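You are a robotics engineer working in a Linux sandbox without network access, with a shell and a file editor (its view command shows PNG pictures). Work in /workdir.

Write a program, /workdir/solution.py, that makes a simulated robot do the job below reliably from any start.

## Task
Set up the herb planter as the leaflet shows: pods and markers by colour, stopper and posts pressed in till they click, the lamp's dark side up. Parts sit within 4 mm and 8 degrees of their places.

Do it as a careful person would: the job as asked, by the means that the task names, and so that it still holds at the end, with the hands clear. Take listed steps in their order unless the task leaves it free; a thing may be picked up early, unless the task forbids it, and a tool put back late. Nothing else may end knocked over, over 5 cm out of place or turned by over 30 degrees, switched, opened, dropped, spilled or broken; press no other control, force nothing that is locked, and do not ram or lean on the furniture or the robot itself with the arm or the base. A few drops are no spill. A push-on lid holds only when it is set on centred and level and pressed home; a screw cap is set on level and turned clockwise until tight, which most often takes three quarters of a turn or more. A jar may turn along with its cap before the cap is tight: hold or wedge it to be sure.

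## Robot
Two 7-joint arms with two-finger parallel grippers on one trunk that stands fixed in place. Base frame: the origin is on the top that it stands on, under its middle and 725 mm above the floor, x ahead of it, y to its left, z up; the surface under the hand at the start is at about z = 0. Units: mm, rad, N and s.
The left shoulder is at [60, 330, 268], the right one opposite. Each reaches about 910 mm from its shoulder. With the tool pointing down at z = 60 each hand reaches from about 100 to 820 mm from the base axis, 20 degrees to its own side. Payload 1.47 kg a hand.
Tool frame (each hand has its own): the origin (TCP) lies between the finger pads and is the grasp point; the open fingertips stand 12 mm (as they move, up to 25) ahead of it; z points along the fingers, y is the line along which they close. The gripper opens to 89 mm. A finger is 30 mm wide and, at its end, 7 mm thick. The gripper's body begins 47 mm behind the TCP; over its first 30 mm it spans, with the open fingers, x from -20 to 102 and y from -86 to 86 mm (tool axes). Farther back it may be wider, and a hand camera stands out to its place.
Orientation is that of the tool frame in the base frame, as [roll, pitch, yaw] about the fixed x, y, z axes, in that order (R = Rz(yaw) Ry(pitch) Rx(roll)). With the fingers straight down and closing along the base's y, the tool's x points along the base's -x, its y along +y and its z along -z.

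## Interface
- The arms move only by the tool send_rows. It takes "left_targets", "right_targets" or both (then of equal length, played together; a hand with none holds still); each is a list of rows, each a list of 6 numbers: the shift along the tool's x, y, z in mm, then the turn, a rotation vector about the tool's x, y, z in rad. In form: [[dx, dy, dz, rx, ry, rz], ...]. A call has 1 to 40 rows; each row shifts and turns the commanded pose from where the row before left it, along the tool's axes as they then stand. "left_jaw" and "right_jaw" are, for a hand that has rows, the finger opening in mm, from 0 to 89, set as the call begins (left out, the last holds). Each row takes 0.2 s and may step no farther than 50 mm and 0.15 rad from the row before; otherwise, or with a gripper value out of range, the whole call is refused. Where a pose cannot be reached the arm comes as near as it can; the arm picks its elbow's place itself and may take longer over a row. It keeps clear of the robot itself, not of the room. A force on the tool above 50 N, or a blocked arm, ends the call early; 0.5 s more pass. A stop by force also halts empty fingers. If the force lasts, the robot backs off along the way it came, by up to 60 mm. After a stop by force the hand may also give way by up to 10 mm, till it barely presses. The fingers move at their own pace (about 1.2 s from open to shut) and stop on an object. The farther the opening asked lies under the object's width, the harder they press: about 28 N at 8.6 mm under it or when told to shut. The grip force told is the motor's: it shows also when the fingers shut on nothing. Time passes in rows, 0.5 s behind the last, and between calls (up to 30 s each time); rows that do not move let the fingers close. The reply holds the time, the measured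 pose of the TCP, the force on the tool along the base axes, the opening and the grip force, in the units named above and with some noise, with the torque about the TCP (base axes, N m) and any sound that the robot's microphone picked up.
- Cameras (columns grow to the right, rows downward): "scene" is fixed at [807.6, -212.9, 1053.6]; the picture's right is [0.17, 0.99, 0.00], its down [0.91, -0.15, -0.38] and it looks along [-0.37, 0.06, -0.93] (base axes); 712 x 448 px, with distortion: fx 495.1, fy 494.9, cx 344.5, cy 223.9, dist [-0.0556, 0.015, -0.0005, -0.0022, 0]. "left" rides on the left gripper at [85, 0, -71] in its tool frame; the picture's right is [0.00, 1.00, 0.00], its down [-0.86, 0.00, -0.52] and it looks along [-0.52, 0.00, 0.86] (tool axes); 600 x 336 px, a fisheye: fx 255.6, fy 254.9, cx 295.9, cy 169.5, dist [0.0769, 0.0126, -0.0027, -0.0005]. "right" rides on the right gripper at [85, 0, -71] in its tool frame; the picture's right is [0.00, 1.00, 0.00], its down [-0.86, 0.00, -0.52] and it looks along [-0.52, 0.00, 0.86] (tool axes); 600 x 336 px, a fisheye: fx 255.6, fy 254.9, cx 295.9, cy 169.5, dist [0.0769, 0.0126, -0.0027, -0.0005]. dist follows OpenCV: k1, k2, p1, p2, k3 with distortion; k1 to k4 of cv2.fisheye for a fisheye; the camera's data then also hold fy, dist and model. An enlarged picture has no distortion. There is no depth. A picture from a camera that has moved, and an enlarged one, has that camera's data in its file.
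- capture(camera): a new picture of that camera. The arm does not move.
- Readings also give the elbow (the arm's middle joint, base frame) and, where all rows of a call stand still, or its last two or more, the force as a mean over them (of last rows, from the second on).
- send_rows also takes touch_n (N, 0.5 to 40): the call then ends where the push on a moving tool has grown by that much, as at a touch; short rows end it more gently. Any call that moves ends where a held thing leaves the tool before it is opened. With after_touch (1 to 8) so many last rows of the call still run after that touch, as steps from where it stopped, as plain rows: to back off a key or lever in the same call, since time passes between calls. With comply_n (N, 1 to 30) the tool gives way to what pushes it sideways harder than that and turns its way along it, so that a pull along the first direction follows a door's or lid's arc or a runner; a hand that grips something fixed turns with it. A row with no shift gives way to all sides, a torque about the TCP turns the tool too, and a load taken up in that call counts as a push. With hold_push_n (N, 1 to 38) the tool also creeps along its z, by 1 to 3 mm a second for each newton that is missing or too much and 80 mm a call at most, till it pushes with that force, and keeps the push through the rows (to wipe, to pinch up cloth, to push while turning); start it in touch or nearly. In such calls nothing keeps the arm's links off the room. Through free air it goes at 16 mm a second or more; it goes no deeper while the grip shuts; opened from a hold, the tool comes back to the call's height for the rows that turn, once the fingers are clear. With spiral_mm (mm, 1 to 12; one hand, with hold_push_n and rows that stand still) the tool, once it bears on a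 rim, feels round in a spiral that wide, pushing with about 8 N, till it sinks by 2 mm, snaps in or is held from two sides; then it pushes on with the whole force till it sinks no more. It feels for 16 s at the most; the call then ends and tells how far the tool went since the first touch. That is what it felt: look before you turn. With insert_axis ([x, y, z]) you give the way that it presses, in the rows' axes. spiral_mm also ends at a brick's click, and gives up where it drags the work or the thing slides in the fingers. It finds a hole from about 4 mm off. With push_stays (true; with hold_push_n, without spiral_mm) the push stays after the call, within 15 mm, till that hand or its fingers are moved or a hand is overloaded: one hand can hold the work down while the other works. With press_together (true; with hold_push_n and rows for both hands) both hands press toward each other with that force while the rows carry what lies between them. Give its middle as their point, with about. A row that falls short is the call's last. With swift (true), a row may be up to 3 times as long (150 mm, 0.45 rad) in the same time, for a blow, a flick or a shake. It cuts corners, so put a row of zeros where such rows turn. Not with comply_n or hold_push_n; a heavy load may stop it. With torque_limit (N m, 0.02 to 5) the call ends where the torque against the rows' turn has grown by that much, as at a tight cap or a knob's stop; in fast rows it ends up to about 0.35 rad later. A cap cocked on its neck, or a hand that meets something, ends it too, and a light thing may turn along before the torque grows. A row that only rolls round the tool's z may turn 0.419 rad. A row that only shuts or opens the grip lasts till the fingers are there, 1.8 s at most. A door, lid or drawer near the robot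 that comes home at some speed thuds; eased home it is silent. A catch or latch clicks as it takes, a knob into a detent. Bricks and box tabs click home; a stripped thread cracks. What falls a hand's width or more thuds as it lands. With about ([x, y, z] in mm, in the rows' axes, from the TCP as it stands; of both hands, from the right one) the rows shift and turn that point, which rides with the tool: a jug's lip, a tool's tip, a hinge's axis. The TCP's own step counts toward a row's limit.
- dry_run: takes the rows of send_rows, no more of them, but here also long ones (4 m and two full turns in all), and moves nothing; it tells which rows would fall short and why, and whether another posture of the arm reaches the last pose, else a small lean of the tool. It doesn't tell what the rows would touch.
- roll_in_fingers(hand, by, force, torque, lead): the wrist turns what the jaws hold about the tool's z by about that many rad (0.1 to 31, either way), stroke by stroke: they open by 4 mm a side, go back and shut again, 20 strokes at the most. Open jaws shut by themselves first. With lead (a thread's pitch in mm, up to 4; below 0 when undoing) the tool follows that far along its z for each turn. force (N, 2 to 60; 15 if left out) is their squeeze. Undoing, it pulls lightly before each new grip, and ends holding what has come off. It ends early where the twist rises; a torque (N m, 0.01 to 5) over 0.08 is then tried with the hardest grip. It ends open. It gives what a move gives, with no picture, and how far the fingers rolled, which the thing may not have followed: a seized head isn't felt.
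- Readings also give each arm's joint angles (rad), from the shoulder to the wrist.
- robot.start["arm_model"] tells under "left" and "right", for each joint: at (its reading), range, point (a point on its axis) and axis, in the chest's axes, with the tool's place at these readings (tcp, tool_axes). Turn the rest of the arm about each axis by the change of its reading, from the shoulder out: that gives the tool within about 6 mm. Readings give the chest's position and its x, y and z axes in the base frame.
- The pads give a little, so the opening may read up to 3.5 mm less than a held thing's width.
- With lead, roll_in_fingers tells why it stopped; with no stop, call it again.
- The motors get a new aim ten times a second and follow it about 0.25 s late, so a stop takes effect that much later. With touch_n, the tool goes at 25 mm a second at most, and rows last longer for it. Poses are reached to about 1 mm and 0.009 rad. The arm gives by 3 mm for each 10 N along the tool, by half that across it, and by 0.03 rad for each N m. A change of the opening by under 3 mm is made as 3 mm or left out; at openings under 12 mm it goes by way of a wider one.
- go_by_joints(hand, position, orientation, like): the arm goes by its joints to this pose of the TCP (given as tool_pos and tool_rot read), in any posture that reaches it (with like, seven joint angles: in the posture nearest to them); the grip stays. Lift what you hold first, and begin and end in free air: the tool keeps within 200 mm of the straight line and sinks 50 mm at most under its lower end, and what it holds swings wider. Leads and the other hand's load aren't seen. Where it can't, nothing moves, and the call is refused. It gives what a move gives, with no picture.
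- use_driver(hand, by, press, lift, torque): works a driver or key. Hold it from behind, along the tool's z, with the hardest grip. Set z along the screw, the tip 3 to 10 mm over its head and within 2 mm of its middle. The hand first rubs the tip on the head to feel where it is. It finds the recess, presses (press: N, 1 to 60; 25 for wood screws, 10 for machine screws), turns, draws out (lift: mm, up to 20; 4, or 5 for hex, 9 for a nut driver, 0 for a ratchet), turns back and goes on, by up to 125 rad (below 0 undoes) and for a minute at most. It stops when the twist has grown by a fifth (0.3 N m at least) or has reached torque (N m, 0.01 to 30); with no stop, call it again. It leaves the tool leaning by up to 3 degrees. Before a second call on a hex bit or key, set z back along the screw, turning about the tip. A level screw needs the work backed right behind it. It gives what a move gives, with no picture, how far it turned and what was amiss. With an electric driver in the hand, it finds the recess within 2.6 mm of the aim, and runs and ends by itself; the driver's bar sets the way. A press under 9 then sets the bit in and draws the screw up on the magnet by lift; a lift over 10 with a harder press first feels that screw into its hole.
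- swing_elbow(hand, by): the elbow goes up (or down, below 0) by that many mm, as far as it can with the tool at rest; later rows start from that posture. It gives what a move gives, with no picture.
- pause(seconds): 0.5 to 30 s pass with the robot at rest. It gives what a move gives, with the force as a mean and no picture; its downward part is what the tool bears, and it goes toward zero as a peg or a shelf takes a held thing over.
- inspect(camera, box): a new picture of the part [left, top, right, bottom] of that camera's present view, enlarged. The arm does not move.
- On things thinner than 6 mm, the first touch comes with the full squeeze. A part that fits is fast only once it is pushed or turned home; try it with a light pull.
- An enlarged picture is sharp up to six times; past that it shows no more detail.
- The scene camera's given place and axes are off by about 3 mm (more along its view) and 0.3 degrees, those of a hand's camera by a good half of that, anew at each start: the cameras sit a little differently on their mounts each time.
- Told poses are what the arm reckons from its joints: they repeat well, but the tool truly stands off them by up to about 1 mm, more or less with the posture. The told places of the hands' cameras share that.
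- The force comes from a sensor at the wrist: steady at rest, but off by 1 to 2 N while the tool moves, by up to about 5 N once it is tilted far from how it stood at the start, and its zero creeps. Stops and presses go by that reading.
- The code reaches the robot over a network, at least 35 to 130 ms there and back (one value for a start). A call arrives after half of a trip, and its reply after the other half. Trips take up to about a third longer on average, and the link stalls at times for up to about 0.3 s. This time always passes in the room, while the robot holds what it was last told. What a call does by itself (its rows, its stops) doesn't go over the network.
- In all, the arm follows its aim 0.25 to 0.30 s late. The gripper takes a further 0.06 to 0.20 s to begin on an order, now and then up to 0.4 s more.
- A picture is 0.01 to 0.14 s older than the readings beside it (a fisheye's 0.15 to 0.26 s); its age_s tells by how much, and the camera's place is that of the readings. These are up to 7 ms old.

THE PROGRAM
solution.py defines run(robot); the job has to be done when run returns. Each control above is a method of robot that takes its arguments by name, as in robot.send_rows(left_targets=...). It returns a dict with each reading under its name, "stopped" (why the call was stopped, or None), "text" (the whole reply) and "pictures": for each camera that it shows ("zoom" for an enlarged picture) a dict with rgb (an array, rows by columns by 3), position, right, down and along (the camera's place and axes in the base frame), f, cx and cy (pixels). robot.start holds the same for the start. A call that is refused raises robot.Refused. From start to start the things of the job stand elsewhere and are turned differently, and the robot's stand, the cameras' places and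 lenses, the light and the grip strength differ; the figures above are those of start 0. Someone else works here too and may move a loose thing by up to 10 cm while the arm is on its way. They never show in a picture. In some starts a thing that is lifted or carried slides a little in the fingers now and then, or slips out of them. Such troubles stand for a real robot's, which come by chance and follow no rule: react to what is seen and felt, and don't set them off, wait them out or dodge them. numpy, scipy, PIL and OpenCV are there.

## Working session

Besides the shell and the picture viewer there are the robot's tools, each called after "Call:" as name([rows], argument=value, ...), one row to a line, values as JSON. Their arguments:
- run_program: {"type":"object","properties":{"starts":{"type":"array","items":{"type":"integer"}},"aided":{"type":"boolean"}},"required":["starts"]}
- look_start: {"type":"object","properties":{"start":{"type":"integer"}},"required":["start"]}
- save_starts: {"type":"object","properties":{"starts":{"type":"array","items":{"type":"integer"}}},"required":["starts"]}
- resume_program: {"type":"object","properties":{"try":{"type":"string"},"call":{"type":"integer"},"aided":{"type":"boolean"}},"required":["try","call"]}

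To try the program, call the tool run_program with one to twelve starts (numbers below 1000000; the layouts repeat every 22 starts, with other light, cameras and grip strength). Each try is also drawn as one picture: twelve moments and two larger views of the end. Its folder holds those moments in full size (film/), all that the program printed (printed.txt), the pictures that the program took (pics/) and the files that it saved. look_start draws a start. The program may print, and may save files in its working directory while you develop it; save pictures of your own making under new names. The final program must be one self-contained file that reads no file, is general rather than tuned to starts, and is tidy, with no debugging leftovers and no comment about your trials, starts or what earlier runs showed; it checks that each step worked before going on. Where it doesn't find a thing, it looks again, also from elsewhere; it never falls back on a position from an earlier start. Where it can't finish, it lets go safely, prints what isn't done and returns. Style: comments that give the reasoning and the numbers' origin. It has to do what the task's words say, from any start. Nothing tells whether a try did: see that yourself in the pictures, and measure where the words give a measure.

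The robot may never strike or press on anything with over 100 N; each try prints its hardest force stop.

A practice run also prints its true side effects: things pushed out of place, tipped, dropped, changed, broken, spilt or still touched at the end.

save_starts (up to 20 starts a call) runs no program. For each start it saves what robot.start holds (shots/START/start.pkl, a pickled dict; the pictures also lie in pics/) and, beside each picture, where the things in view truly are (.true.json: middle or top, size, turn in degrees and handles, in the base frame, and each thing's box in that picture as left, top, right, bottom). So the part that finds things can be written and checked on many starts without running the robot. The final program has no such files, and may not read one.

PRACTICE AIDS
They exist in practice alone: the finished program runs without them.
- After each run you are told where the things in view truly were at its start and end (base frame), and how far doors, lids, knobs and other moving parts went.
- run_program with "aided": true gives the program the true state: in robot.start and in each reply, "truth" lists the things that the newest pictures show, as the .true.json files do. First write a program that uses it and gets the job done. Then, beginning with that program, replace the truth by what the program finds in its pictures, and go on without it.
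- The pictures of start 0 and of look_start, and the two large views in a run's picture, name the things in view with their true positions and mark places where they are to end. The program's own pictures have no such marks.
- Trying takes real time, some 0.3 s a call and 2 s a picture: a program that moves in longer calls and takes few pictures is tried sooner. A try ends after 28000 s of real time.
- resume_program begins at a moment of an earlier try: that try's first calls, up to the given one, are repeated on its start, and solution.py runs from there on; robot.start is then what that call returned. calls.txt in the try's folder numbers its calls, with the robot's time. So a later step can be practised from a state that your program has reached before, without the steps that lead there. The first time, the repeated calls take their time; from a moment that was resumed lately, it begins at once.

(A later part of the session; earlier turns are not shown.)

```bash
cd /workdir && ls && wc -l src/*.py dev/*.py && cat src/a_head.py src/b_geometry.py src/c_models.py
```

```text
build.sh
dev
pics
runs
shots
solution.py
src
start0
tmp
   16 src/a_head.py
  160 src/b_geometry.py
  184 src/c_models.py
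  335 src/d_vision.py
  186 src/e_arm.py
  284 src/f_planner.py
  276 src/g_job.py
   35 dev/base0.py
   36 dev/cam0.py
   49 dev/collect.py
   78 dev/wrap.py
 1639 total
"""Sets up the herb planter in the leaflet's order: baskets, pods, domes, markers, stopper, posts, lamp.

Every thing has a small model made of boxes, cylinders and the edges that show in a picture. The scene
camera finds the things, the hand cameras measure them again just before each grasp and each insertion,
and the same models tell which grasps and paths are free. A part that lies or leans is stood up first.
Each part is checked in its place before the next one is fetched.

Lengths are in mm, angles in rad, forces in N. A pose is a 4 x 4 matrix in the base frame.
"""
import itertools
from collections import namedtuple
from functools import lru_cache

import cv2
import numpy as np

# ---------------------------------------------------------------------------------------- geometry

X, Y, Z = np.eye(3)
norm = np.linalg.norm


def unit(v):
    return v / (norm(v, axis=-1, keepdims=True) + 1e-12)


def turn(rotvec):
    return cv2.Rodrigues(np.array(rotvec, float))[0]


def rotvec(R):
    """The rotation vector of R; written out for small turns, which OpenCV rounds to zero."""
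    if np.trace(R) > 2.9999:
        return np.array([R[2, 1] - R[1, 2], R[0, 2] - R[2, 0], R[1, 0] - R[0, 1]]) / 2
    return cv2.Rodrigues(np.array(R, float))[0].ravel()


def pose(position=(0, 0, 0), R=np.eye(3)):
    T = np.eye(4)
    T[:3, :3], T[:3, 3] = R, position
    return T


def inverse(T):
    return pose(-T[:3, :3].T @ T[:3, 3], T[:3, :3].T)


def apply(T, points):
    return np.asarray(points, float) @ T[:3, :3].T + T[:3, 3]


def shifted(T, by):
    return pose(T[:3, 3] + by, T[:3, :3])


def angle(a, b):
    return np.arctan2(norm(np.cross(a, b)), a @ b)


def swing(a, b):
    """The rotation vector of the shortest turn that takes direction a to direction b."""
    axis = np.cross(a, b)
    if norm(axis) < 1e-9:
        axis = np.cross(a, X if abs(a[0]) < 0.9 else Y)
    return unit(axis) * angle(a, b)


def heading(v):
    return np.arctan2(v[1], v[0])


def wrap(a):
    return (a + np.pi) % (2 * np.pi) - np.pi


def around(count):
    return np.arange(count) * 2 * np.pi / count


def apart(A, B):
    return norm(A[:3, 3] - B[:3, 3])


def between(A, B, step, step_turn=0.14):
    """Evenly spaced poses from A (left out) to B. A row may turn by 0.15 rad at most."""
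    shift, rv = B[:3, 3] - A[:3, 3], rotvec(B[:3, :3] @ A[:3, :3].T)
    n = int(max(1, np.ceil(norm(shift) / step), np.ceil(norm(rv) / step_turn)))
    return [pose(A[:3, 3] + shift * k / n, turn(rv * k / n) @ A[:3, :3]) for k in range(1, n + 1)]


class Solids:
    """A set of boxes and cylinders: each has a pose, three half sizes and a flag for round."""

    def __init__(self, poses=(), half=(), is_round=()):
        self.poses = np.array(poses, float).reshape(-1, 4, 4)
        self.half = np.array(half, float).reshape(-1, 3)
        self.is_round = np.array(is_round, bool)

    def __add__(self, other):
        return Solids(np.r_[self.poses, other.poses], np.r_[self.half, other.half],
                      np.r_[self.is_round, other.is_round])

    def moved(self, T):
        return Solids(T @ self.poses, self.half, self.is_round)

    def only(self, keep):
        return Solids(self.poses[keep], self.half[keep], self.is_round[keep])

    def _local(self, points):
        """The points in each solid's own frame, as [solid, axis, point]."""
        return self.poses[:, :3, :3].transpose(0, 2, 1) @ (points.T - self.poses[:, :3, 3:])

    def distances(self, points):
        """Signed distance of each point from each solid, as [solid, point]."""
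        local, is_round = self._local(points), self.is_round
        over = np.abs(local) - self.half[:, :, None]
        over[is_round, 0] = np.sqrt(local[is_round, 0] ** 2 + local[is_round, 1] ** 2) - self.half[is_round, :1]
        over[is_round, 1] = -1e3
        return np.sqrt((np.maximum(over, 0) ** 2).sum(1)) + np.minimum(over.max(1), 0)

    def near(self, centre, radius):
        return self.only(self.distances(centre[None])[:, 0] < radius)

    def clearance(self, points, enough=40.0):
        """The smallest distance of any of the points from any solid, as far as it is under `enough`."""
        low, high = points.min(0), points.max(0)
        reach = (np.abs(self.poses[:, :3, :3]) @ self.half[:, :, None])[..., 0] + enough
        centres = self.poses[:, :3, 3]
        close = self.only(((centres + reach > low) & (centres - reach < high)).all(1))
        return close.distances(points).min(initial=enough)

    def hide(self, points, eye, shrink=0.0):
        """Which points cannot be seen from `eye`: the sight line is cut with each solid's slabs."""
        start = self._local(points)
        ray = self._local(eye[None]) - start + 1e-9
        half = np.maximum(self.half - shrink, 0.01)[:, :, None]
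        middle, spread = -start / ray, half / np.abs(ray)
        s, r = start[self.is_round, :2], ray[self.is_round, :2]
        length = (r * r).sum(1)
        nearest = -(s * r).sum(1) / length
        chord = nearest ** 2 - ((s * s).sum(1) - half[self.is_round, 0] ** 2) / length
        middle[self.is_round, :2] = nearest[:, None]
        spread[self.is_round, :2] = (np.sign(chord) * np.sqrt(np.abs(chord)))[:, None]
        return (np.maximum((middle - spread).max(1), 0) < np.minimum((middle + spread).min(1), 1)).any(0)

    def surfaces(self, spacing):
        """For each solid, points on its surface that are at most `spacing` apart."""
        clouds = []
        for T, half, is_round in zip(self.poses, self.half, self.is_round):
            counts = np.ceil(2 * half / spacing).astype(int) + 1
            if is_round:
                counts[:2] = np.maximum(counts[:2], 5)
            grid = np.stack(np.meshgrid(*[np.linspace(-1, 1, n) for n in counts]), -1).reshape(-1, 3)
            grid = grid[np.abs(grid).max(1) == 1]
            if is_round:
                grid[:, :2] = unit(grid[:, :2]) * np.abs(grid[:, :2]).max(1, keepdims=True)
            clouds.append(apply(T, grid * half))
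        return clouds


def box(x, y, z):
    """A box, given by its ranges along the three axes."""
    ranges = np.array([x, y, z], float)
    return Solids([pose(ranges.mean(1))], [np.abs(ranges[:, 1] - ranges[:, 0]) / 2], [False])


def cylinder(radius, z0, z1, x=0.0, y=0.0):
    return Solids([pose([x, y, (z0 + z1) / 2])], [[radius, radius, abs(z1 - z0) / 2]], [True])


def bar(a, b, half_x, half_y):
    """A box that runs from point a to point b."""
    a, b = np.array(a, float), np.array(b, float)
    return Solids([pose((a + b) / 2, turn(swing(Z, b - a)))], [[half_x, half_y, norm(b - a) / 2]], [False])


# ---------------------------------------------------------------------------------------- the things

# A tone weighs red, green and blue so that a clear step from a thing to what lies round it comes to 1.
# The board is about (215, 145, 100) and the table (200, 150, 75); the coloured tones sum to zero, so
# that shadows and white things hardly count.
TONES = {"green": np.array([-1, 1, 0]) / 40, "purple": np.array([0, -1, 1]) / 45,
         "red": np.array([1, -2, 1]) / 50, "blue": np.array([-1, 0, 1]) / 70,
         "pale": np.array([-0.5, 0, 1]) / 25, "dark": np.array([-1, -1, -1]) / 120,
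         "board": np.array([1, -2, 1]) / 20}
PALE_OR_DARK = np.array([TONES["pale"], TONES["dark"]]) * 2.5  # metal mirrors whatever lies round it

# Where to look for a thing: ranges of hue (degrees), saturation and brightness (both 0 to 1).
COLOURS = {"green": ((90, 170), (0.3, 1), (0.2, 1)), "purple": ((255, 315), (0.3, 1), (0.25, 1)),
           "red": ((-15, 11), (0.5, 1), (0.45, 1)), "blue": ((195, 235), (0.5, 1), (0.4, 1)),
           "navy": ((200, 260), (0.3, 1), (0.1, 0.6)), "black": ((-30, 330), (0, 1), (0, 0.22)),
           "pale": ((-30, 330), (0, 0.33), (0.45, 1)), "wood": ((12, 50), (0.35, 0.85), (0.45, 1))}


def edge(point, along, outward, face, other_face, tone):
    """Edge samples as [sample, item, axis]. A sample shows if just one of its two faces is turned to the
    camera; a mark drawn on a surface has one face only. Of a pair of tones, either will do."""
    tones = np.broadcast_to(tone, (2, 3))
    return np.stack(np.broadcast_arrays(point, along, outward, face, other_face, *tones), 1).astype(float)


def radial(angles, r, z=0.0):
    return np.stack([r * np.cos(angles), r * np.sin(angles), np.full(len(angles), z)], 1)


def ring(r, z, tone, face=(0, 1), other_face=(0, 0), outward=(1, 0), at=(0, 0)):
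    """A round edge, with a sample every 3 mm; directions are given as (radial, axial)."""
    a = around(max(12, int(2 * r)))
    return edge(radial(a, r, z) + [*at, 0], radial(a + np.pi / 2, 1), radial(a, *outward),
                radial(a, *face), radial(a, *other_face), tone)


def lathe(profile, tone, spacing=3):
    """The outline of a turned body; its profile is a list of (radius, height) from the bottom up."""
    profile = np.array(profile, float)
    steps = np.diff(profile, axis=0)
    faces = unit(steps[:, ::-1] * [1, -1])
    edges = [ring(r, z, tone, below, above, below + above)
             for (r, z), below, above in zip(profile[1:], faces, faces[1:])]
    a, half_facet = around(36), np.pi / 36
    for start, step, face in zip(profile, steps, faces):
        count = int(step[1] / spacing)
        for share in (np.arange(count) + 0.5) / max(count, 1):
            edges.append(edge(radial(a, *(start + share * step)), radial(a, *unit(step)), radial(a, *face),
                              radial(a - half_facet, *face), radial(a + half_facet, *face), tone))
    return np.vstack(edges)


def outline(block, tone, spacing):
    """The outline of a box. One without height is a patch drawn on a level surface."""
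    middle, half, edges = block.poses[0, :3, 3], block.half[0], []
    for (a, b, along), sign_a, sign_b in itertools.product(((X, Z, Y), (Y, Z, X), (X, Y, Z)), (-1, 1), (-1, 1)):
        count = int(2 * half @ along / spacing)
        shares = np.linspace(-1, 1, 2 * count + 1)[1::2, None]
        points = middle + half * (sign_a * a + sign_b * b + shares * along)
        if half[2] > 0:
            edges.append(edge(points, along, sign_a * a + sign_b * b, sign_a * a, sign_b * b, tone))
        elif sign_b > 0:
            edges.append(edge(points, along, sign_a * a, Z, 0 * Z, tone))
    return np.vstack(edges)


class Shape:
    """What a thing looks like. Its origin is the middle of its underside.

    `spot` is a point that shows in `colour`, `grain` the step of a search for it. A part that stands in
    a holder has a second shape, `with_holder`.
    """

    def __init__(self, name, solids, edges, colour=None, spot=(0, 0, 0), grain=3.0):
        self.name, self.solids = name, solids
        self.edges = self.edges_from_afar = np.vstack(edges)
        self.colour, self.spot, self.grain = colour, np.array(spot, float), grain
        self.points = np.vstack(solids.surfaces(2.5 * grain))
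        self.size = np.ptp(self.points, axis=0)
        self.middle = self.points.min(0) + self.size / 2
        self.is_round = solids.is_round.all()
        self.holder, self.with_holder, self.bare = Solids(), self, self

    def held_by(self, holder, edges=(), above=0.0):
        self.holder = holder
        shown = self.edges[self.edges[:, 0, 2] >= above]
        self.with_holder = Shape(self.name, self.solids + holder, [shown, *edges], self.colour, self.spot, self.grain)
        self.with_holder.bare, self.with_holder.middle = self, self.middle
        return self


def in_brass_ring(shape, radius):
    profile = [(0, 0), (radius, 0), (radius, 20), (0, 20)]
    return shape.held_by(cylinder(radius, 0, 20), [lathe(profile, [-TONES["board"], TONES["dark"] * 2.5])], above=22)


def pod(colour):
    tone = TONES[colour]
    edges = [lathe([(0, 0), (16, 0), (18, 2), (18, 37)], TONES["dark"]),
             lathe([(17.8, 38), (17.8, 46), (17, 48), (0, 48)], tone),
             ring(17.8, 38, tone, face=(1, 0), outward=(0, -1)), ring(5, 48, -tone)]
    return Shape(colour + " pod", cylinder(18, 0, 48), edges, colour, (0, 0, 44))


def marker(colour):
    plate = box((-16, 16), (-3, 3), (60, 80))
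    edges = [outline(box((-15.7, 15.7), (-2.3, 2.3), (60.3, 79.7)), TONES[colour], 3),  # its edges are rounded
             lathe([(0, 0), (2, 0), (2.9, 1), (2.9, 58)], TONES[colour])]
    return in_brass_ring(Shape(colour + " marker", plate + cylinder(3, 0, 60), edges, colour, (0, 0, 70), 2.0), 8.7)


# All sizes are measured in enlarged pictures. The planter's x runs along it, its y to its back.
BOARD_TOP, PLANTER_TOP = 12.0, 60.0
WELLS = [(-70, -12), (0, -12), (70, -12)]
MARKER_HOLES = [(-35, 30), (35, 30), (105, 30)]
POST_HOLES = [(-134, 22), (134, 22)]
FILLER = (-128, -22)
HOLES = [(at, r) for places, r in ((WELLS, 22.7), (MARKER_HOLES, 3.5), (POST_HOLES, 8.3), ([FILLER], 11.2))
         for at in places]
HERBS = ("green", "purple", "red")

PLANTER = Shape("planter", box((-150, 150), (-45, 45), (0, PLANTER_TOP)),
                [outline(box((-150, 150), (-45, 45), (30, PLANTER_TOP)), TONES["pale"] / 1.5, 10),
                 *[ring(r, PLANTER_TOP, TONES["dark"] * 1.5, at=at) for at, r in HOLES]],
                "pale", (0, 28, PLANTER_TOP), 6.0)
BOARD_BOX = box((-340, 340), (-150, 150), (0, BOARD_TOP))
BOARD = Shape("board", BOARD_BOX, [outline(BOARD_BOX, TONES["board"], 15)], grain=10.0)
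SHEET = box((-210, 210), (10, 309), (-2, 0))
LEAFLET_SLOPE = np.pi / 3
LEAFLET_FOOT = box((-210, 210), (0, 190), (0, 6)).moved(pose(R=turn(-LEAFLET_SLOPE * X)))
LEAFLET = Shape("leaflet", SHEET + LEAFLET_FOOT, [outline(SHEET, TONES["pale"] / 2, 12)], grain=8.0)

BASKET = Shape("basket", cylinder(22, 0, 44),
               [lathe([(0, 0), (20, 0), (22, 2), (22, 44), (0, 44)], TONES["dark"]),
                ring(19, 42, TONES["dark"] * 6)], "black", (0, 0, 22))
PODS = {colour: pod(colour) for colour in HERBS}
DOME = Shape("dome", cylinder(26, 0, 37),
             [lathe([(0, 0), (25.7, 0), (25.7, 33), (22.5, 37), (0, 37)], TONES["pale"] * 3),
              lathe([(0, 0), (23.2, 0), (23.2, 34), (0, 34)], TONES["pale"] * 2)], "pale", (0, 0, 30))
# From afar the two faces of its clear wall blur into one outline.
DOME.edges_from_afar = lathe([(0, 0), (24.1, 0), (24.1, 33), (22, 36), (0, 36)], TONES["pale"] * 1.5)
MARKERS = {colour: marker(colour) for colour in HERBS}
STOPPER = Shape("stopper", cylinder(15, 10, 20) + cylinder(11, 0, 10),
                [lathe([(0, 10), (15, 10), (15, 18), (13, 20), (0, 20)], TONES["blue"]),
                 lathe([(0, 0), (10, 0), (11, 1), (11, 9)], TONES["blue"])], "blue", (0, 0, 15))
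POST = in_brass_ring(Shape("post", cylinder(8, 0, 120) + cylinder(4.9, 120, 134),
                           [lathe([(0, 0), (7, 0), (8, 1), (8, 120), (0, 120)], PALE_OR_DARK, 7),
                            lathe([(4.9, 124), (4.9, 132), (3.3, 134), (0, 134)], PALE_OR_DARK),
                            ring(8, 120, TONES["pale"] * 2)], "pale", (0, 0, 124), 2.5), 14)
LAMP_BOX = box((-148, 148), (-18, 18), (0, 12.5))
LAMP = Shape("lamp", LAMP_BOX,
             [outline(LAMP_BOX, TONES["pale"] / 1.5, 8),
              outline(box((-110, 110), (-11.9, 11.9), (13, 13)), TONES["dark"] / 2, 5),
              *[ring(5.4, 12.5, TONES["dark"] * 1.5, at=(x, 0)) for x, _ in POST_HOLES]],
             "navy", (0, 0, 13), 4.0).held_by(box((-97, -83), (-30, 30), (-40, 0)) + box((83, 97), (-30, 30), (-40, 0)))


class Thing:
    """A shape at a pose; `seat` is its place on the planter once it has been put there."""

    def __init__(self, shape, T):
        self.shape, self.pose, self.seat = shape, T, None

    @property
    def kind(self):
        return self.shape.bare

    @property
    def middle(self):
        return apply(self.pose, self.shape.middle)

    @property
    def solids(self):
        return self.shape.solids.moved(self.pose)

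    @property
    def tilt(self):
        return angle(self.pose[:3, 2], Z)

    def margin(self, points):
        """How far inside its outline the points lie, seen from above."""
        return (self.shape.size[:2] / 2 - np.abs(apply(inverse(self.pose), points)[..., :2])).min(-1)
```

```bash
cd /workdir && cat src/d_vision.py
```

```text
# ---------------------------------------------------------------------------------------- seeing

# How far a fit may move a pose (standard deviations along and about the three axes).
STANDING = np.array([30, 30, 0.03, 0.0003, 0.0003, 0.3])
LOOSE = np.array([30, 30, 2.0, 0.3, 0.3, 0.3])


def camera_pose(picture):
    return pose(picture["position"], np.array([picture["right"], picture["down"], picture["along"]], float).T)


class View:
    """An enlarged picture (these have no distortion), with the solids of the robot that hide parts of it."""

    def __init__(self, picture, mount_error, robot_solids):
        self.image = cv2.GaussianBlur(np.asarray(picture["rgb"], np.float32), (0, 0), 0.8)
        self.told = camera_pose(picture)
        self.camera = self.told @ mount_error
        self.focal, self.centre = picture["f"], np.array([picture["cx"], picture["cy"]])
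        self.robot_solids = robot_solids

    @property
    def eye(self):
        return self.camera[:3, 3]

    def pixels(self, points):
        local = (points - self.eye) @ self.camera[:3, :3]
        return local[..., :2] * (self.focal / np.maximum(local[..., 2:], 1)) + self.centre

    def border(self, points):
        """How many pixels inside the picture the points lie."""
        pixels = self.pixels(points)
        return np.minimum(pixels, self.image.shape[1::-1] - pixels).min(-1)

    def at_height(self, pixels, z):
        rays = np.c_[(pixels - self.centre) / self.focal, np.ones(len(pixels))] @ self.camera[:3, :3].T
        return self.eye + rays * (z - self.eye[2]) / np.minimum(rays[:, 2:], -0.01)

    def pixel_size(self, point):
        return max(1.0, (point - self.eye) @ self.camera[:3, 2]) / self.focal

    def colours(self, points):
        """The colours at a table of points."""
        return cv2.remap(self.image, self.pixels(points).astype(np.float32), None, cv2.INTER_LINEAR,
                         borderMode=cv2.BORDER_REPLICATE)

    def colours_when_shifted(self, points, shifts):
        """The same as [point, shift]. Searches spend their time here, hence the single precision."""
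        points, shifts = (np.float32(v @ self.camera[:3, :3]).T for v in (points - self.eye, shifts))
        x, y, z = points[:, :, None] + np.ascontiguousarray(shifts)[:, None]
        scale, (cx, cy) = float(self.focal) / z, self.centre.tolist()
        return cv2.remap(self.image, x * scale + cx, y * scale + cy, cv2.INTER_NEAREST,
                         borderMode=cv2.BORDER_REPLICATE)

    def mask(self, colour):
        hsv = cv2.cvtColor(self.image / 255, cv2.COLOR_RGB2HSV)
        hsv[..., 0] = (hsv[..., 0] + 30) % 360 - 30
        return cv2.inRange(hsv, *np.array(COLOURS[colour], float).T) > 0

    def edges(self, shape, T, others):
        """The edge samples that show: their points, the directions out across them, and their tones."""
        pixel = self.pixel_size(apply(T, shape.middle))
        edges = shape.edges if pixel < 0.55 else shape.edges_from_afar
        sight = unit(apply(inverse(T), self.eye) - edges[:, 0])
        facing = np.einsum("nij,nj->ni", edges[:, 3:5], sight)
        shown = np.where(edges[:, 4].any(1), (facing[:, 0] > 0) != (facing[:, 1] > 0), facing[:, 0] > 0.2)
        edges, sight = edges[shown], sight[shown]
        across = unit(np.cross(edges[:, 1], sight))
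        across *= np.sign((across * edges[:, 2]).sum(1, keepdims=True))
        points = apply(T, edges[:, 0])
        # Other things are taken a little larger, so that their own edges are not mistaken for these.
        shown = (self.border(points) > 4) & ~(others + self.robot_solids).hide(points, self.eye, -3 * pixel)
        if len(shape.solids.half) > 1:
            shown &= ~shape.solids.moved(T).hide(points, self.eye, shrink=1.1)
        return points[shown], across[shown] @ T[:3, :3].T, edges[shown, 5:].transpose(0, 2, 1)

    def offsets(self, shape, T, others, reach):
        """Looks across each edge sample for its step in tone, up to `reach` mm or 3 pixels away.

        Gives the samples' points and directions, how far out the step lies, how clear it is (0 to 1),
        and how exact such an offset is.
        """
        points, across, tones = self.edges(shape, T, others)
        pixel = self.pixel_size(apply(T, shape.middle))
        noise = max(0.35, 0.7 * pixel)
        if len(points) == 0:
            return points, across, np.zeros(0), np.zeros(0), noise
        step = 0.7 * pixel
        reach = max(reach, 3 * pixel)
        count = int(reach / step) + 3
        out = np.arange(-count, count + 1) * step
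        profile = self.colours(points[:, None] + out[:, None] * across[:, None]) @ tones
        drop = (profile[:, :-4] - profile[:, 4:]).max(2)
        before, here, after, out = drop[:, :-2], drop[:, 1:-1], drop[:, 2:], out[3:-3]
        clear = np.clip(here, 0, 1.5) * ((here >= before) & (here > after))
        best = np.arange(len(points)), (clear * (1 - 0.5 * (out / reach) ** 2)).argmax(1)
        bend = np.minimum(before[best] - 2 * here[best] + after[best], -1e-6)
        offset = out[best[1]] + step * np.clip(0.5 * (before[best] - after[best]) / bend, -0.5, 0.5)
        return points, across, offset, np.clip(1.25 * clear[best] - 0.25, 0, 1), noise


class Fit(Thing):
    """A shape's pose, moved from a guess until its edges lie on those in the views.

    `freedom` holds the guess's standard deviations, in the axes and about the origin of `frame`.
    Afterwards `share` is the part of the edges that was found, and `evidence` adds up found less
    missing samples, so that of two poses the one that explains more of the picture wins.
    """

    def __init__(self, shape, guess, views, others, freedom, frame=None, reach=5.0):
        frame = pose(apply(guess, shape.middle)) if frame is None else frame
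        axes, change = frame[:3, :3], np.zeros(6)
        super().__init__(shape, guess)
        for reach in np.geomspace(reach, 1.5, 5):
            rows, offsets, clear, noise = [], [], [], []
            for view in views:
                points, across, *found = view.offsets(shape, self.pose, others, reach)
                arms = apply(inverse(frame), points) - change[:3]
                rows.append(np.c_[across @ axes, np.cross(arms, across @ axes)])
                for pile, values in zip((offsets, clear, noise), found):
                    pile.append(np.broadcast_to(values, len(points)))
            rows, offsets, clear, noise = (np.concatenate(pile) for pile in (rows, offsets, clear, noise))
            step = robust_step(rows, offsets, clear / noise ** 2, np.maximum(noise, reach / 4), freedom, change)
            change += step
            self.pose = frame @ pose(change[:3], turn(change[3:])) @ inverse(frame) @ guess
        found = clear * np.exp(-0.5 * ((offsets - rows @ step) / (1.5 * noise)) ** 2)
        self.samples = len(found)
        self.share, self.evidence = found.sum() / max(len(found), 12), (found - 0.5).sum()
        # A cylinder's outline is much the same either way up, so a fallen pose has to be clearly better.
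        self.merit = self.evidence - (0.04 * self.samples + 3) * max(0.0, self.tilt - 0.6)


def robust_step(rows, offsets, weights, scale, freedom, change):
    """A least squares step in which offsets far beyond `scale` count little."""
    step, prior = np.zeros(len(change)), 1 / np.asarray(freedom) ** 2
    for widen in (3, 1.5, 1, 1):
        # Neighbouring samples share their errors, so about four of them count as one.
        w = weights / 4 / (1 + ((offsets - rows @ step) / (2 * widen * scale)) ** 2) ** 2
        step = np.linalg.solve((rows.T * w) @ rows + np.diag(prior), rows.T @ (w * offsets) - prior * change)
    return step


def best_shift(shape, T, shifts, view, others):
    """Tries pose T at each of the shifts, by the step in tone across some of its edge samples."""
    points, across, tones = view.edges(shape, T, others)
    if len(points) < 8:
        return -np.inf, T
    some = np.linspace(0, len(points) - 1, min(len(points), 48)).astype(int)
    probe = 0.8 * shape.grain * across[some]
    inside, outside = (view.colours_when_shifted(points[some] + side * probe, shifts) for side in (-1, 1))
    steps = (inside - outside) @ tones[some].astype(np.float32)
    scores = np.tanh(0.7 * np.maximum(steps[..., 0], steps[..., 1])).mean(0)
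    return scores.max(), shifted(T, shifts[scores.argmax()])


def best_fit(shape, guesses, views, others, freedom, count=4):
    """Fits the best few of the (score, pose) guesses and keeps the one with the most evidence."""
    guesses = sorted(guesses, key=lambda guess: -guess[0])[:count]
    fits = [Fit(shape, T, views, others, freedom, reach=2 * shape.grain) for _, T in guesses]
    return max(fits, key=lambda fit: fit.merit)


def turns_about_z(shape, R=np.eye(3), span=2 * np.pi):
    """R turned about the vertical in steps that move the shape's ends by about two grains."""
    if shape.is_round and abs(R[2, 2]) > 0.99:
        return [R]
    count = int(np.ceil(span * shape.size.max() / 2 / (2.5 * shape.grain)))
    return [turn(a * Z) @ R for a in np.arange(count) * span / count]


def blobs(view, mask, spacing):
    """The pixels of each patch of a mask, thinned out to about `spacing` mm."""
    count, labels, stats, middles = cv2.connectedComponentsWithStats(
        cv2.dilate(mask.astype(np.uint8), np.ones((5, 5), np.uint8)))
    for label in range(1, count):
        left, top, width, height, area = stats[label]
        step = spacing / view.pixel_size(view.at_height(middles[[label]], 40)[0])
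        grid = np.mgrid[left:left + width - 1:step, top:top + height - 1:step].reshape(2, -1).T
        grid = grid[labels[grid[:, 1].round().astype(int), grid[:, 0].round().astype(int)] == label]
        if len(grid) >= 6 and area > 50:
            yield grid


def find_planter(view):
    seeds = [view.at_height(pixels, BOARD_TOP + PLANTER_TOP) for pixels in blobs(view, view.mask("pale"), 6)]
    seeds = [places[(places[:, 0] > 0) & (norm(places, axis=1) < 1000)] for places in seeds]
    guesses = [best_shift(PLANTER, pose(places.mean(0) - R @ PLANTER.spot, R), places - places.mean(0), view, Solids())
               for places in seeds if len(places) > 150 for R in turns_about_z(PLANTER)]
    return best_fit(PLANTER, guesses, [view], Solids(), STANDING, 8) if guesses else None


def find_around(shape, centre, reach, turns, view, others):
    """Looks for a large thing at all places within `reach` of a point."""
    steps = np.arange(-reach, reach + 1, shape.grain)
    shifts = np.array(list(itertools.product(steps, steps, [0.0])))
    guesses = [best_shift(shape, pose(centre, R), shifts, view, others) for R in turns]
    return best_fit(shape, guesses, [view], others, STANDING)


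def calibrate(views, planter, others, camera_freedom, planter_freedom):
    """How a camera sits on its mount, and the planter's pose, from views of the planter."""
    change, start = np.zeros(12), planter
    for reach in (12, 8, 5, 3, 2, 1.5, 1.5):
        mount_error = pose(change[:3], turn(change[3:6]))
        planter = pose(start[:3, 3] + change[6:9], turn(change[9:]) @ start[:3, :3])
        rows, offsets, weights = [], [], []
        for view in views:
            view.camera = view.told @ mount_error
            points, across, offset, clear, noise = view.offsets(PLANTER, planter, others, reach)
            axes = view.camera[:3, :3]
            rows.append(np.c_[-across @ axes, -np.cross(points - view.eye, across) @ axes,
                              across, np.cross(points - planter[:3, 3], across)])
            offsets.append(offset)
            weights.append(clear / noise ** 2)
        change += robust_step(*map(np.concatenate, (rows, offsets, weights)), reach / 4,
                              np.r_[camera_freedom, planter_freedom], change)
    return mount_error, planter


KIT = {LAMP: 1, BASKET: 3, **dict.fromkeys(PODS.values(), 1), STOPPER: 1, **dict.fromkeys(MARKERS.values(), 1),
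       DOME: 3, POST: 2}
TABLE = box((-1500, 1500), (-1500, 1500), (-200, 0))
MAST = cylinder(62, 0, 210) + cylinder(30, 210, 1000)
SURE, LIKELY = 0.75, 0.5  # shares of a part's edges that have to be found


class World:
    """What is known to stand on the table."""

    def __init__(self, planter, board, leaflet, table_outline):
        self.planter, self.board, self.leaflet, self.table_outline = planter, board, leaflet, table_outline
        self.parts, self.empty_holders = [], Solids()

    def solids(self, *without):
        things = [self.planter, self.leaflet, *self.parts]
        return sum((thing.solids for thing in things if thing not in without), self.empty_holders + MAST)

    def missing(self, kind):
        return KIT[kind] - sum(part.kind is kind for part in self.parts)

    def on_table(self, points, margin):
        corners = self.table_outline
        inward = unit(np.cross(Z, np.roll(corners, -1, 0) - corners))
        return (points @ inward.T - (corners * inward).sum(1)).min(1) > margin

    def guesses(self, shape, R, view, pixels, others, level=True):
        """For each turn of R about the vertical, the best of the places where the pixels could show the shape."""
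        height = shape.spot @ R[2] - (shape.points @ R[2]).min()
        places = view.at_height(pixels, height)
        if level:
            higher = view.at_height(pixels, height + BOARD_TOP)
            places = np.where(self.board.margin(higher)[:, None] > 0, higher, places)
        else:
            places = places[np.abs(self.board.margin(places) + 15) < 25]
        if len(places) == 0:
            return []
        middle = places.mean(0)
        return [best_shift(shape, pose(middle - R @ shape.spot, R), places - middle, view, others)
                for R in turns_about_z(shape, R, np.pi if R[2, 2] > 0.99 else 2 * np.pi)]

    def standing(self, kind, views, pixels, others):
        shape = kind.with_holder
        return best_fit(shape, self.guesses(shape, np.eye(3), views[0], pixels, others), views, others, STANDING)

    def anyhow(self, kind, views, pixels, others):
        """The best reading of some pixels of the first view as a part that stands, leans or lies."""
        standing = self.standing(kind, views, pixels, others)
        squat = kind.with_holder is kind
        tilts = (0, np.pi / 2, np.pi) if squat else (0,) if kind is LAMP else (np.pi / 2,)
        guesses = [guess for tilt in tilts for guess in self.guesses(kind, turn(tilt * X), views[0], pixels, others)]
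        if squat:  # half on the board, half on the table
            guesses += self.guesses(kind, turn(0.38 * X), views[0], pixels, others, level=False)
        loose = best_fit(kind, guesses, views, others, LOOSE, 10)
        nearly_standing = loose.tilt < 0.15 and abs(loose.middle[2] - standing.middle[2]) < 4
        return standing if standing.merit > loose.merit - (20 if nearly_standing else 4) else loose

    def unexplained(self, kind, view, pixels, others):
        """Those of the pixels that lie over the table, in reach, and do not show a known thing."""
        places = view.at_height(pixels, BOARD_TOP + kind.spot[2] - kind.with_holder.points[:, 2].min())
        keep = self.on_table(places, -60) & (norm(places, axis=1) < 1150)
        keep[keep] = ~(others + view.robot_solids).hide(places[keep], view.eye, shrink=-3.0)
        return pixels[keep]

    def patches(self, kind, views):
        """The patches in a part's colour, each from a view that shows it well; large ones are cut up."""
        for view in views:
            for pixels in blobs(view, view.mask(kind.colour), kind.grain):
                pixels = self.unexplained(kind, view, pixels, self.solids())
                if len(pixels) < 6:
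                    continue
                places = view.at_height(pixels, BOARD_TOP + kind.spot[2]) - (kind.spot - kind.middle)
                central = view.border(places) >= np.max([other.border(places) for other in views], 0)
                cells = (places - places.min(0))[:, :2] // max(90, kind.size[0]) @ [1, 100]
                for cell in np.unique(cells[central]):
                    yield view, pixels[cells == cell]

    def search(self, views, unheld):
        """Adds the missing parts that the views show: first those that surely stand, then the others.

        Any long edge looks like a lying post, so only the kinds in `unheld` are sought outside their holders.
        """
        in_holders = [kind for kind in KIT if kind.with_holder is not kind]
        for read, kinds, enough in ((self.standing, KIT, SURE), (self.standing, in_holders, LIKELY),
                                    (self.anyhow, [k for k in KIT if k in unheld or k not in in_holders], LIKELY)):
            for kind in filter(self.missing, kinds):
                found = [(read(kind, [view], pixels, self.solids()), view, pixels)
                         for view, pixels in self.patches(kind, views)]
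                while found and self.missing(kind):
                    found.sort(key=lambda entry: entry[0].merit + 0.2 * entry[0].samples)  # half hidden ones last
                    part, view, pixels = found.pop()
                    if part.share < enough or part.samples < 24 + 12 * min(part.tilt, 1):
                        continue
                    if self.solids().clearance(apply(part.pose, 0.8 * kind.points + 0.2 * kind.middle)) > 0:
                        self.parts.append(part)
                        rest = self.unexplained(kind, view, pixels, self.solids())
                        if len(rest) >= 6:
                            found.append((read(kind, [view], rest, self.solids()), view, rest))


def find_world(view):
    """The planter, the board under it, the leaflet behind that, and the table's outline; None if unsure."""
    planter = find_planter(view)
    if planter is None or planter.share < LIKELY:
        return None
    board = find_around(BOARD, planter.middle * [1, 1, 0], 200, turns_about_z(BOARD, span=np.pi), view, planter.solids)
    if board.pose[:3, 1] @ board.middle > 0:
        board.pose = board.pose @ pose(R=turn(np.pi * Z))  # its y now points to the robot's side
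    turns = [board.pose[:3, :3] @ turn(a * Z) @ turn(LEAFLET_SLOPE * X) for a in np.arange(-0.6, 0.61, 0.05)]
    leaflet = find_around(LEAFLET, apply(board.pose, [0, 220, 0]), 250, turns, view, planter.solids)
    wood = cv2.morphologyEx(view.mask("wood").astype(np.uint8), cv2.MORPH_OPEN, np.ones((5, 5), np.uint8))
    contour = max(cv2.findContours(wood, cv2.RETR_EXTERNAL, cv2.CHAIN_APPROX_SIMPLE)[0], key=cv2.contourArea)
    hull = cv2.convexHull(view.at_height(contour[:, 0], 0)[:, :2].astype(np.float32))[:, 0]
    return World(planter, board, leaflet, np.c_[hull, np.zeros(len(hull))])
```

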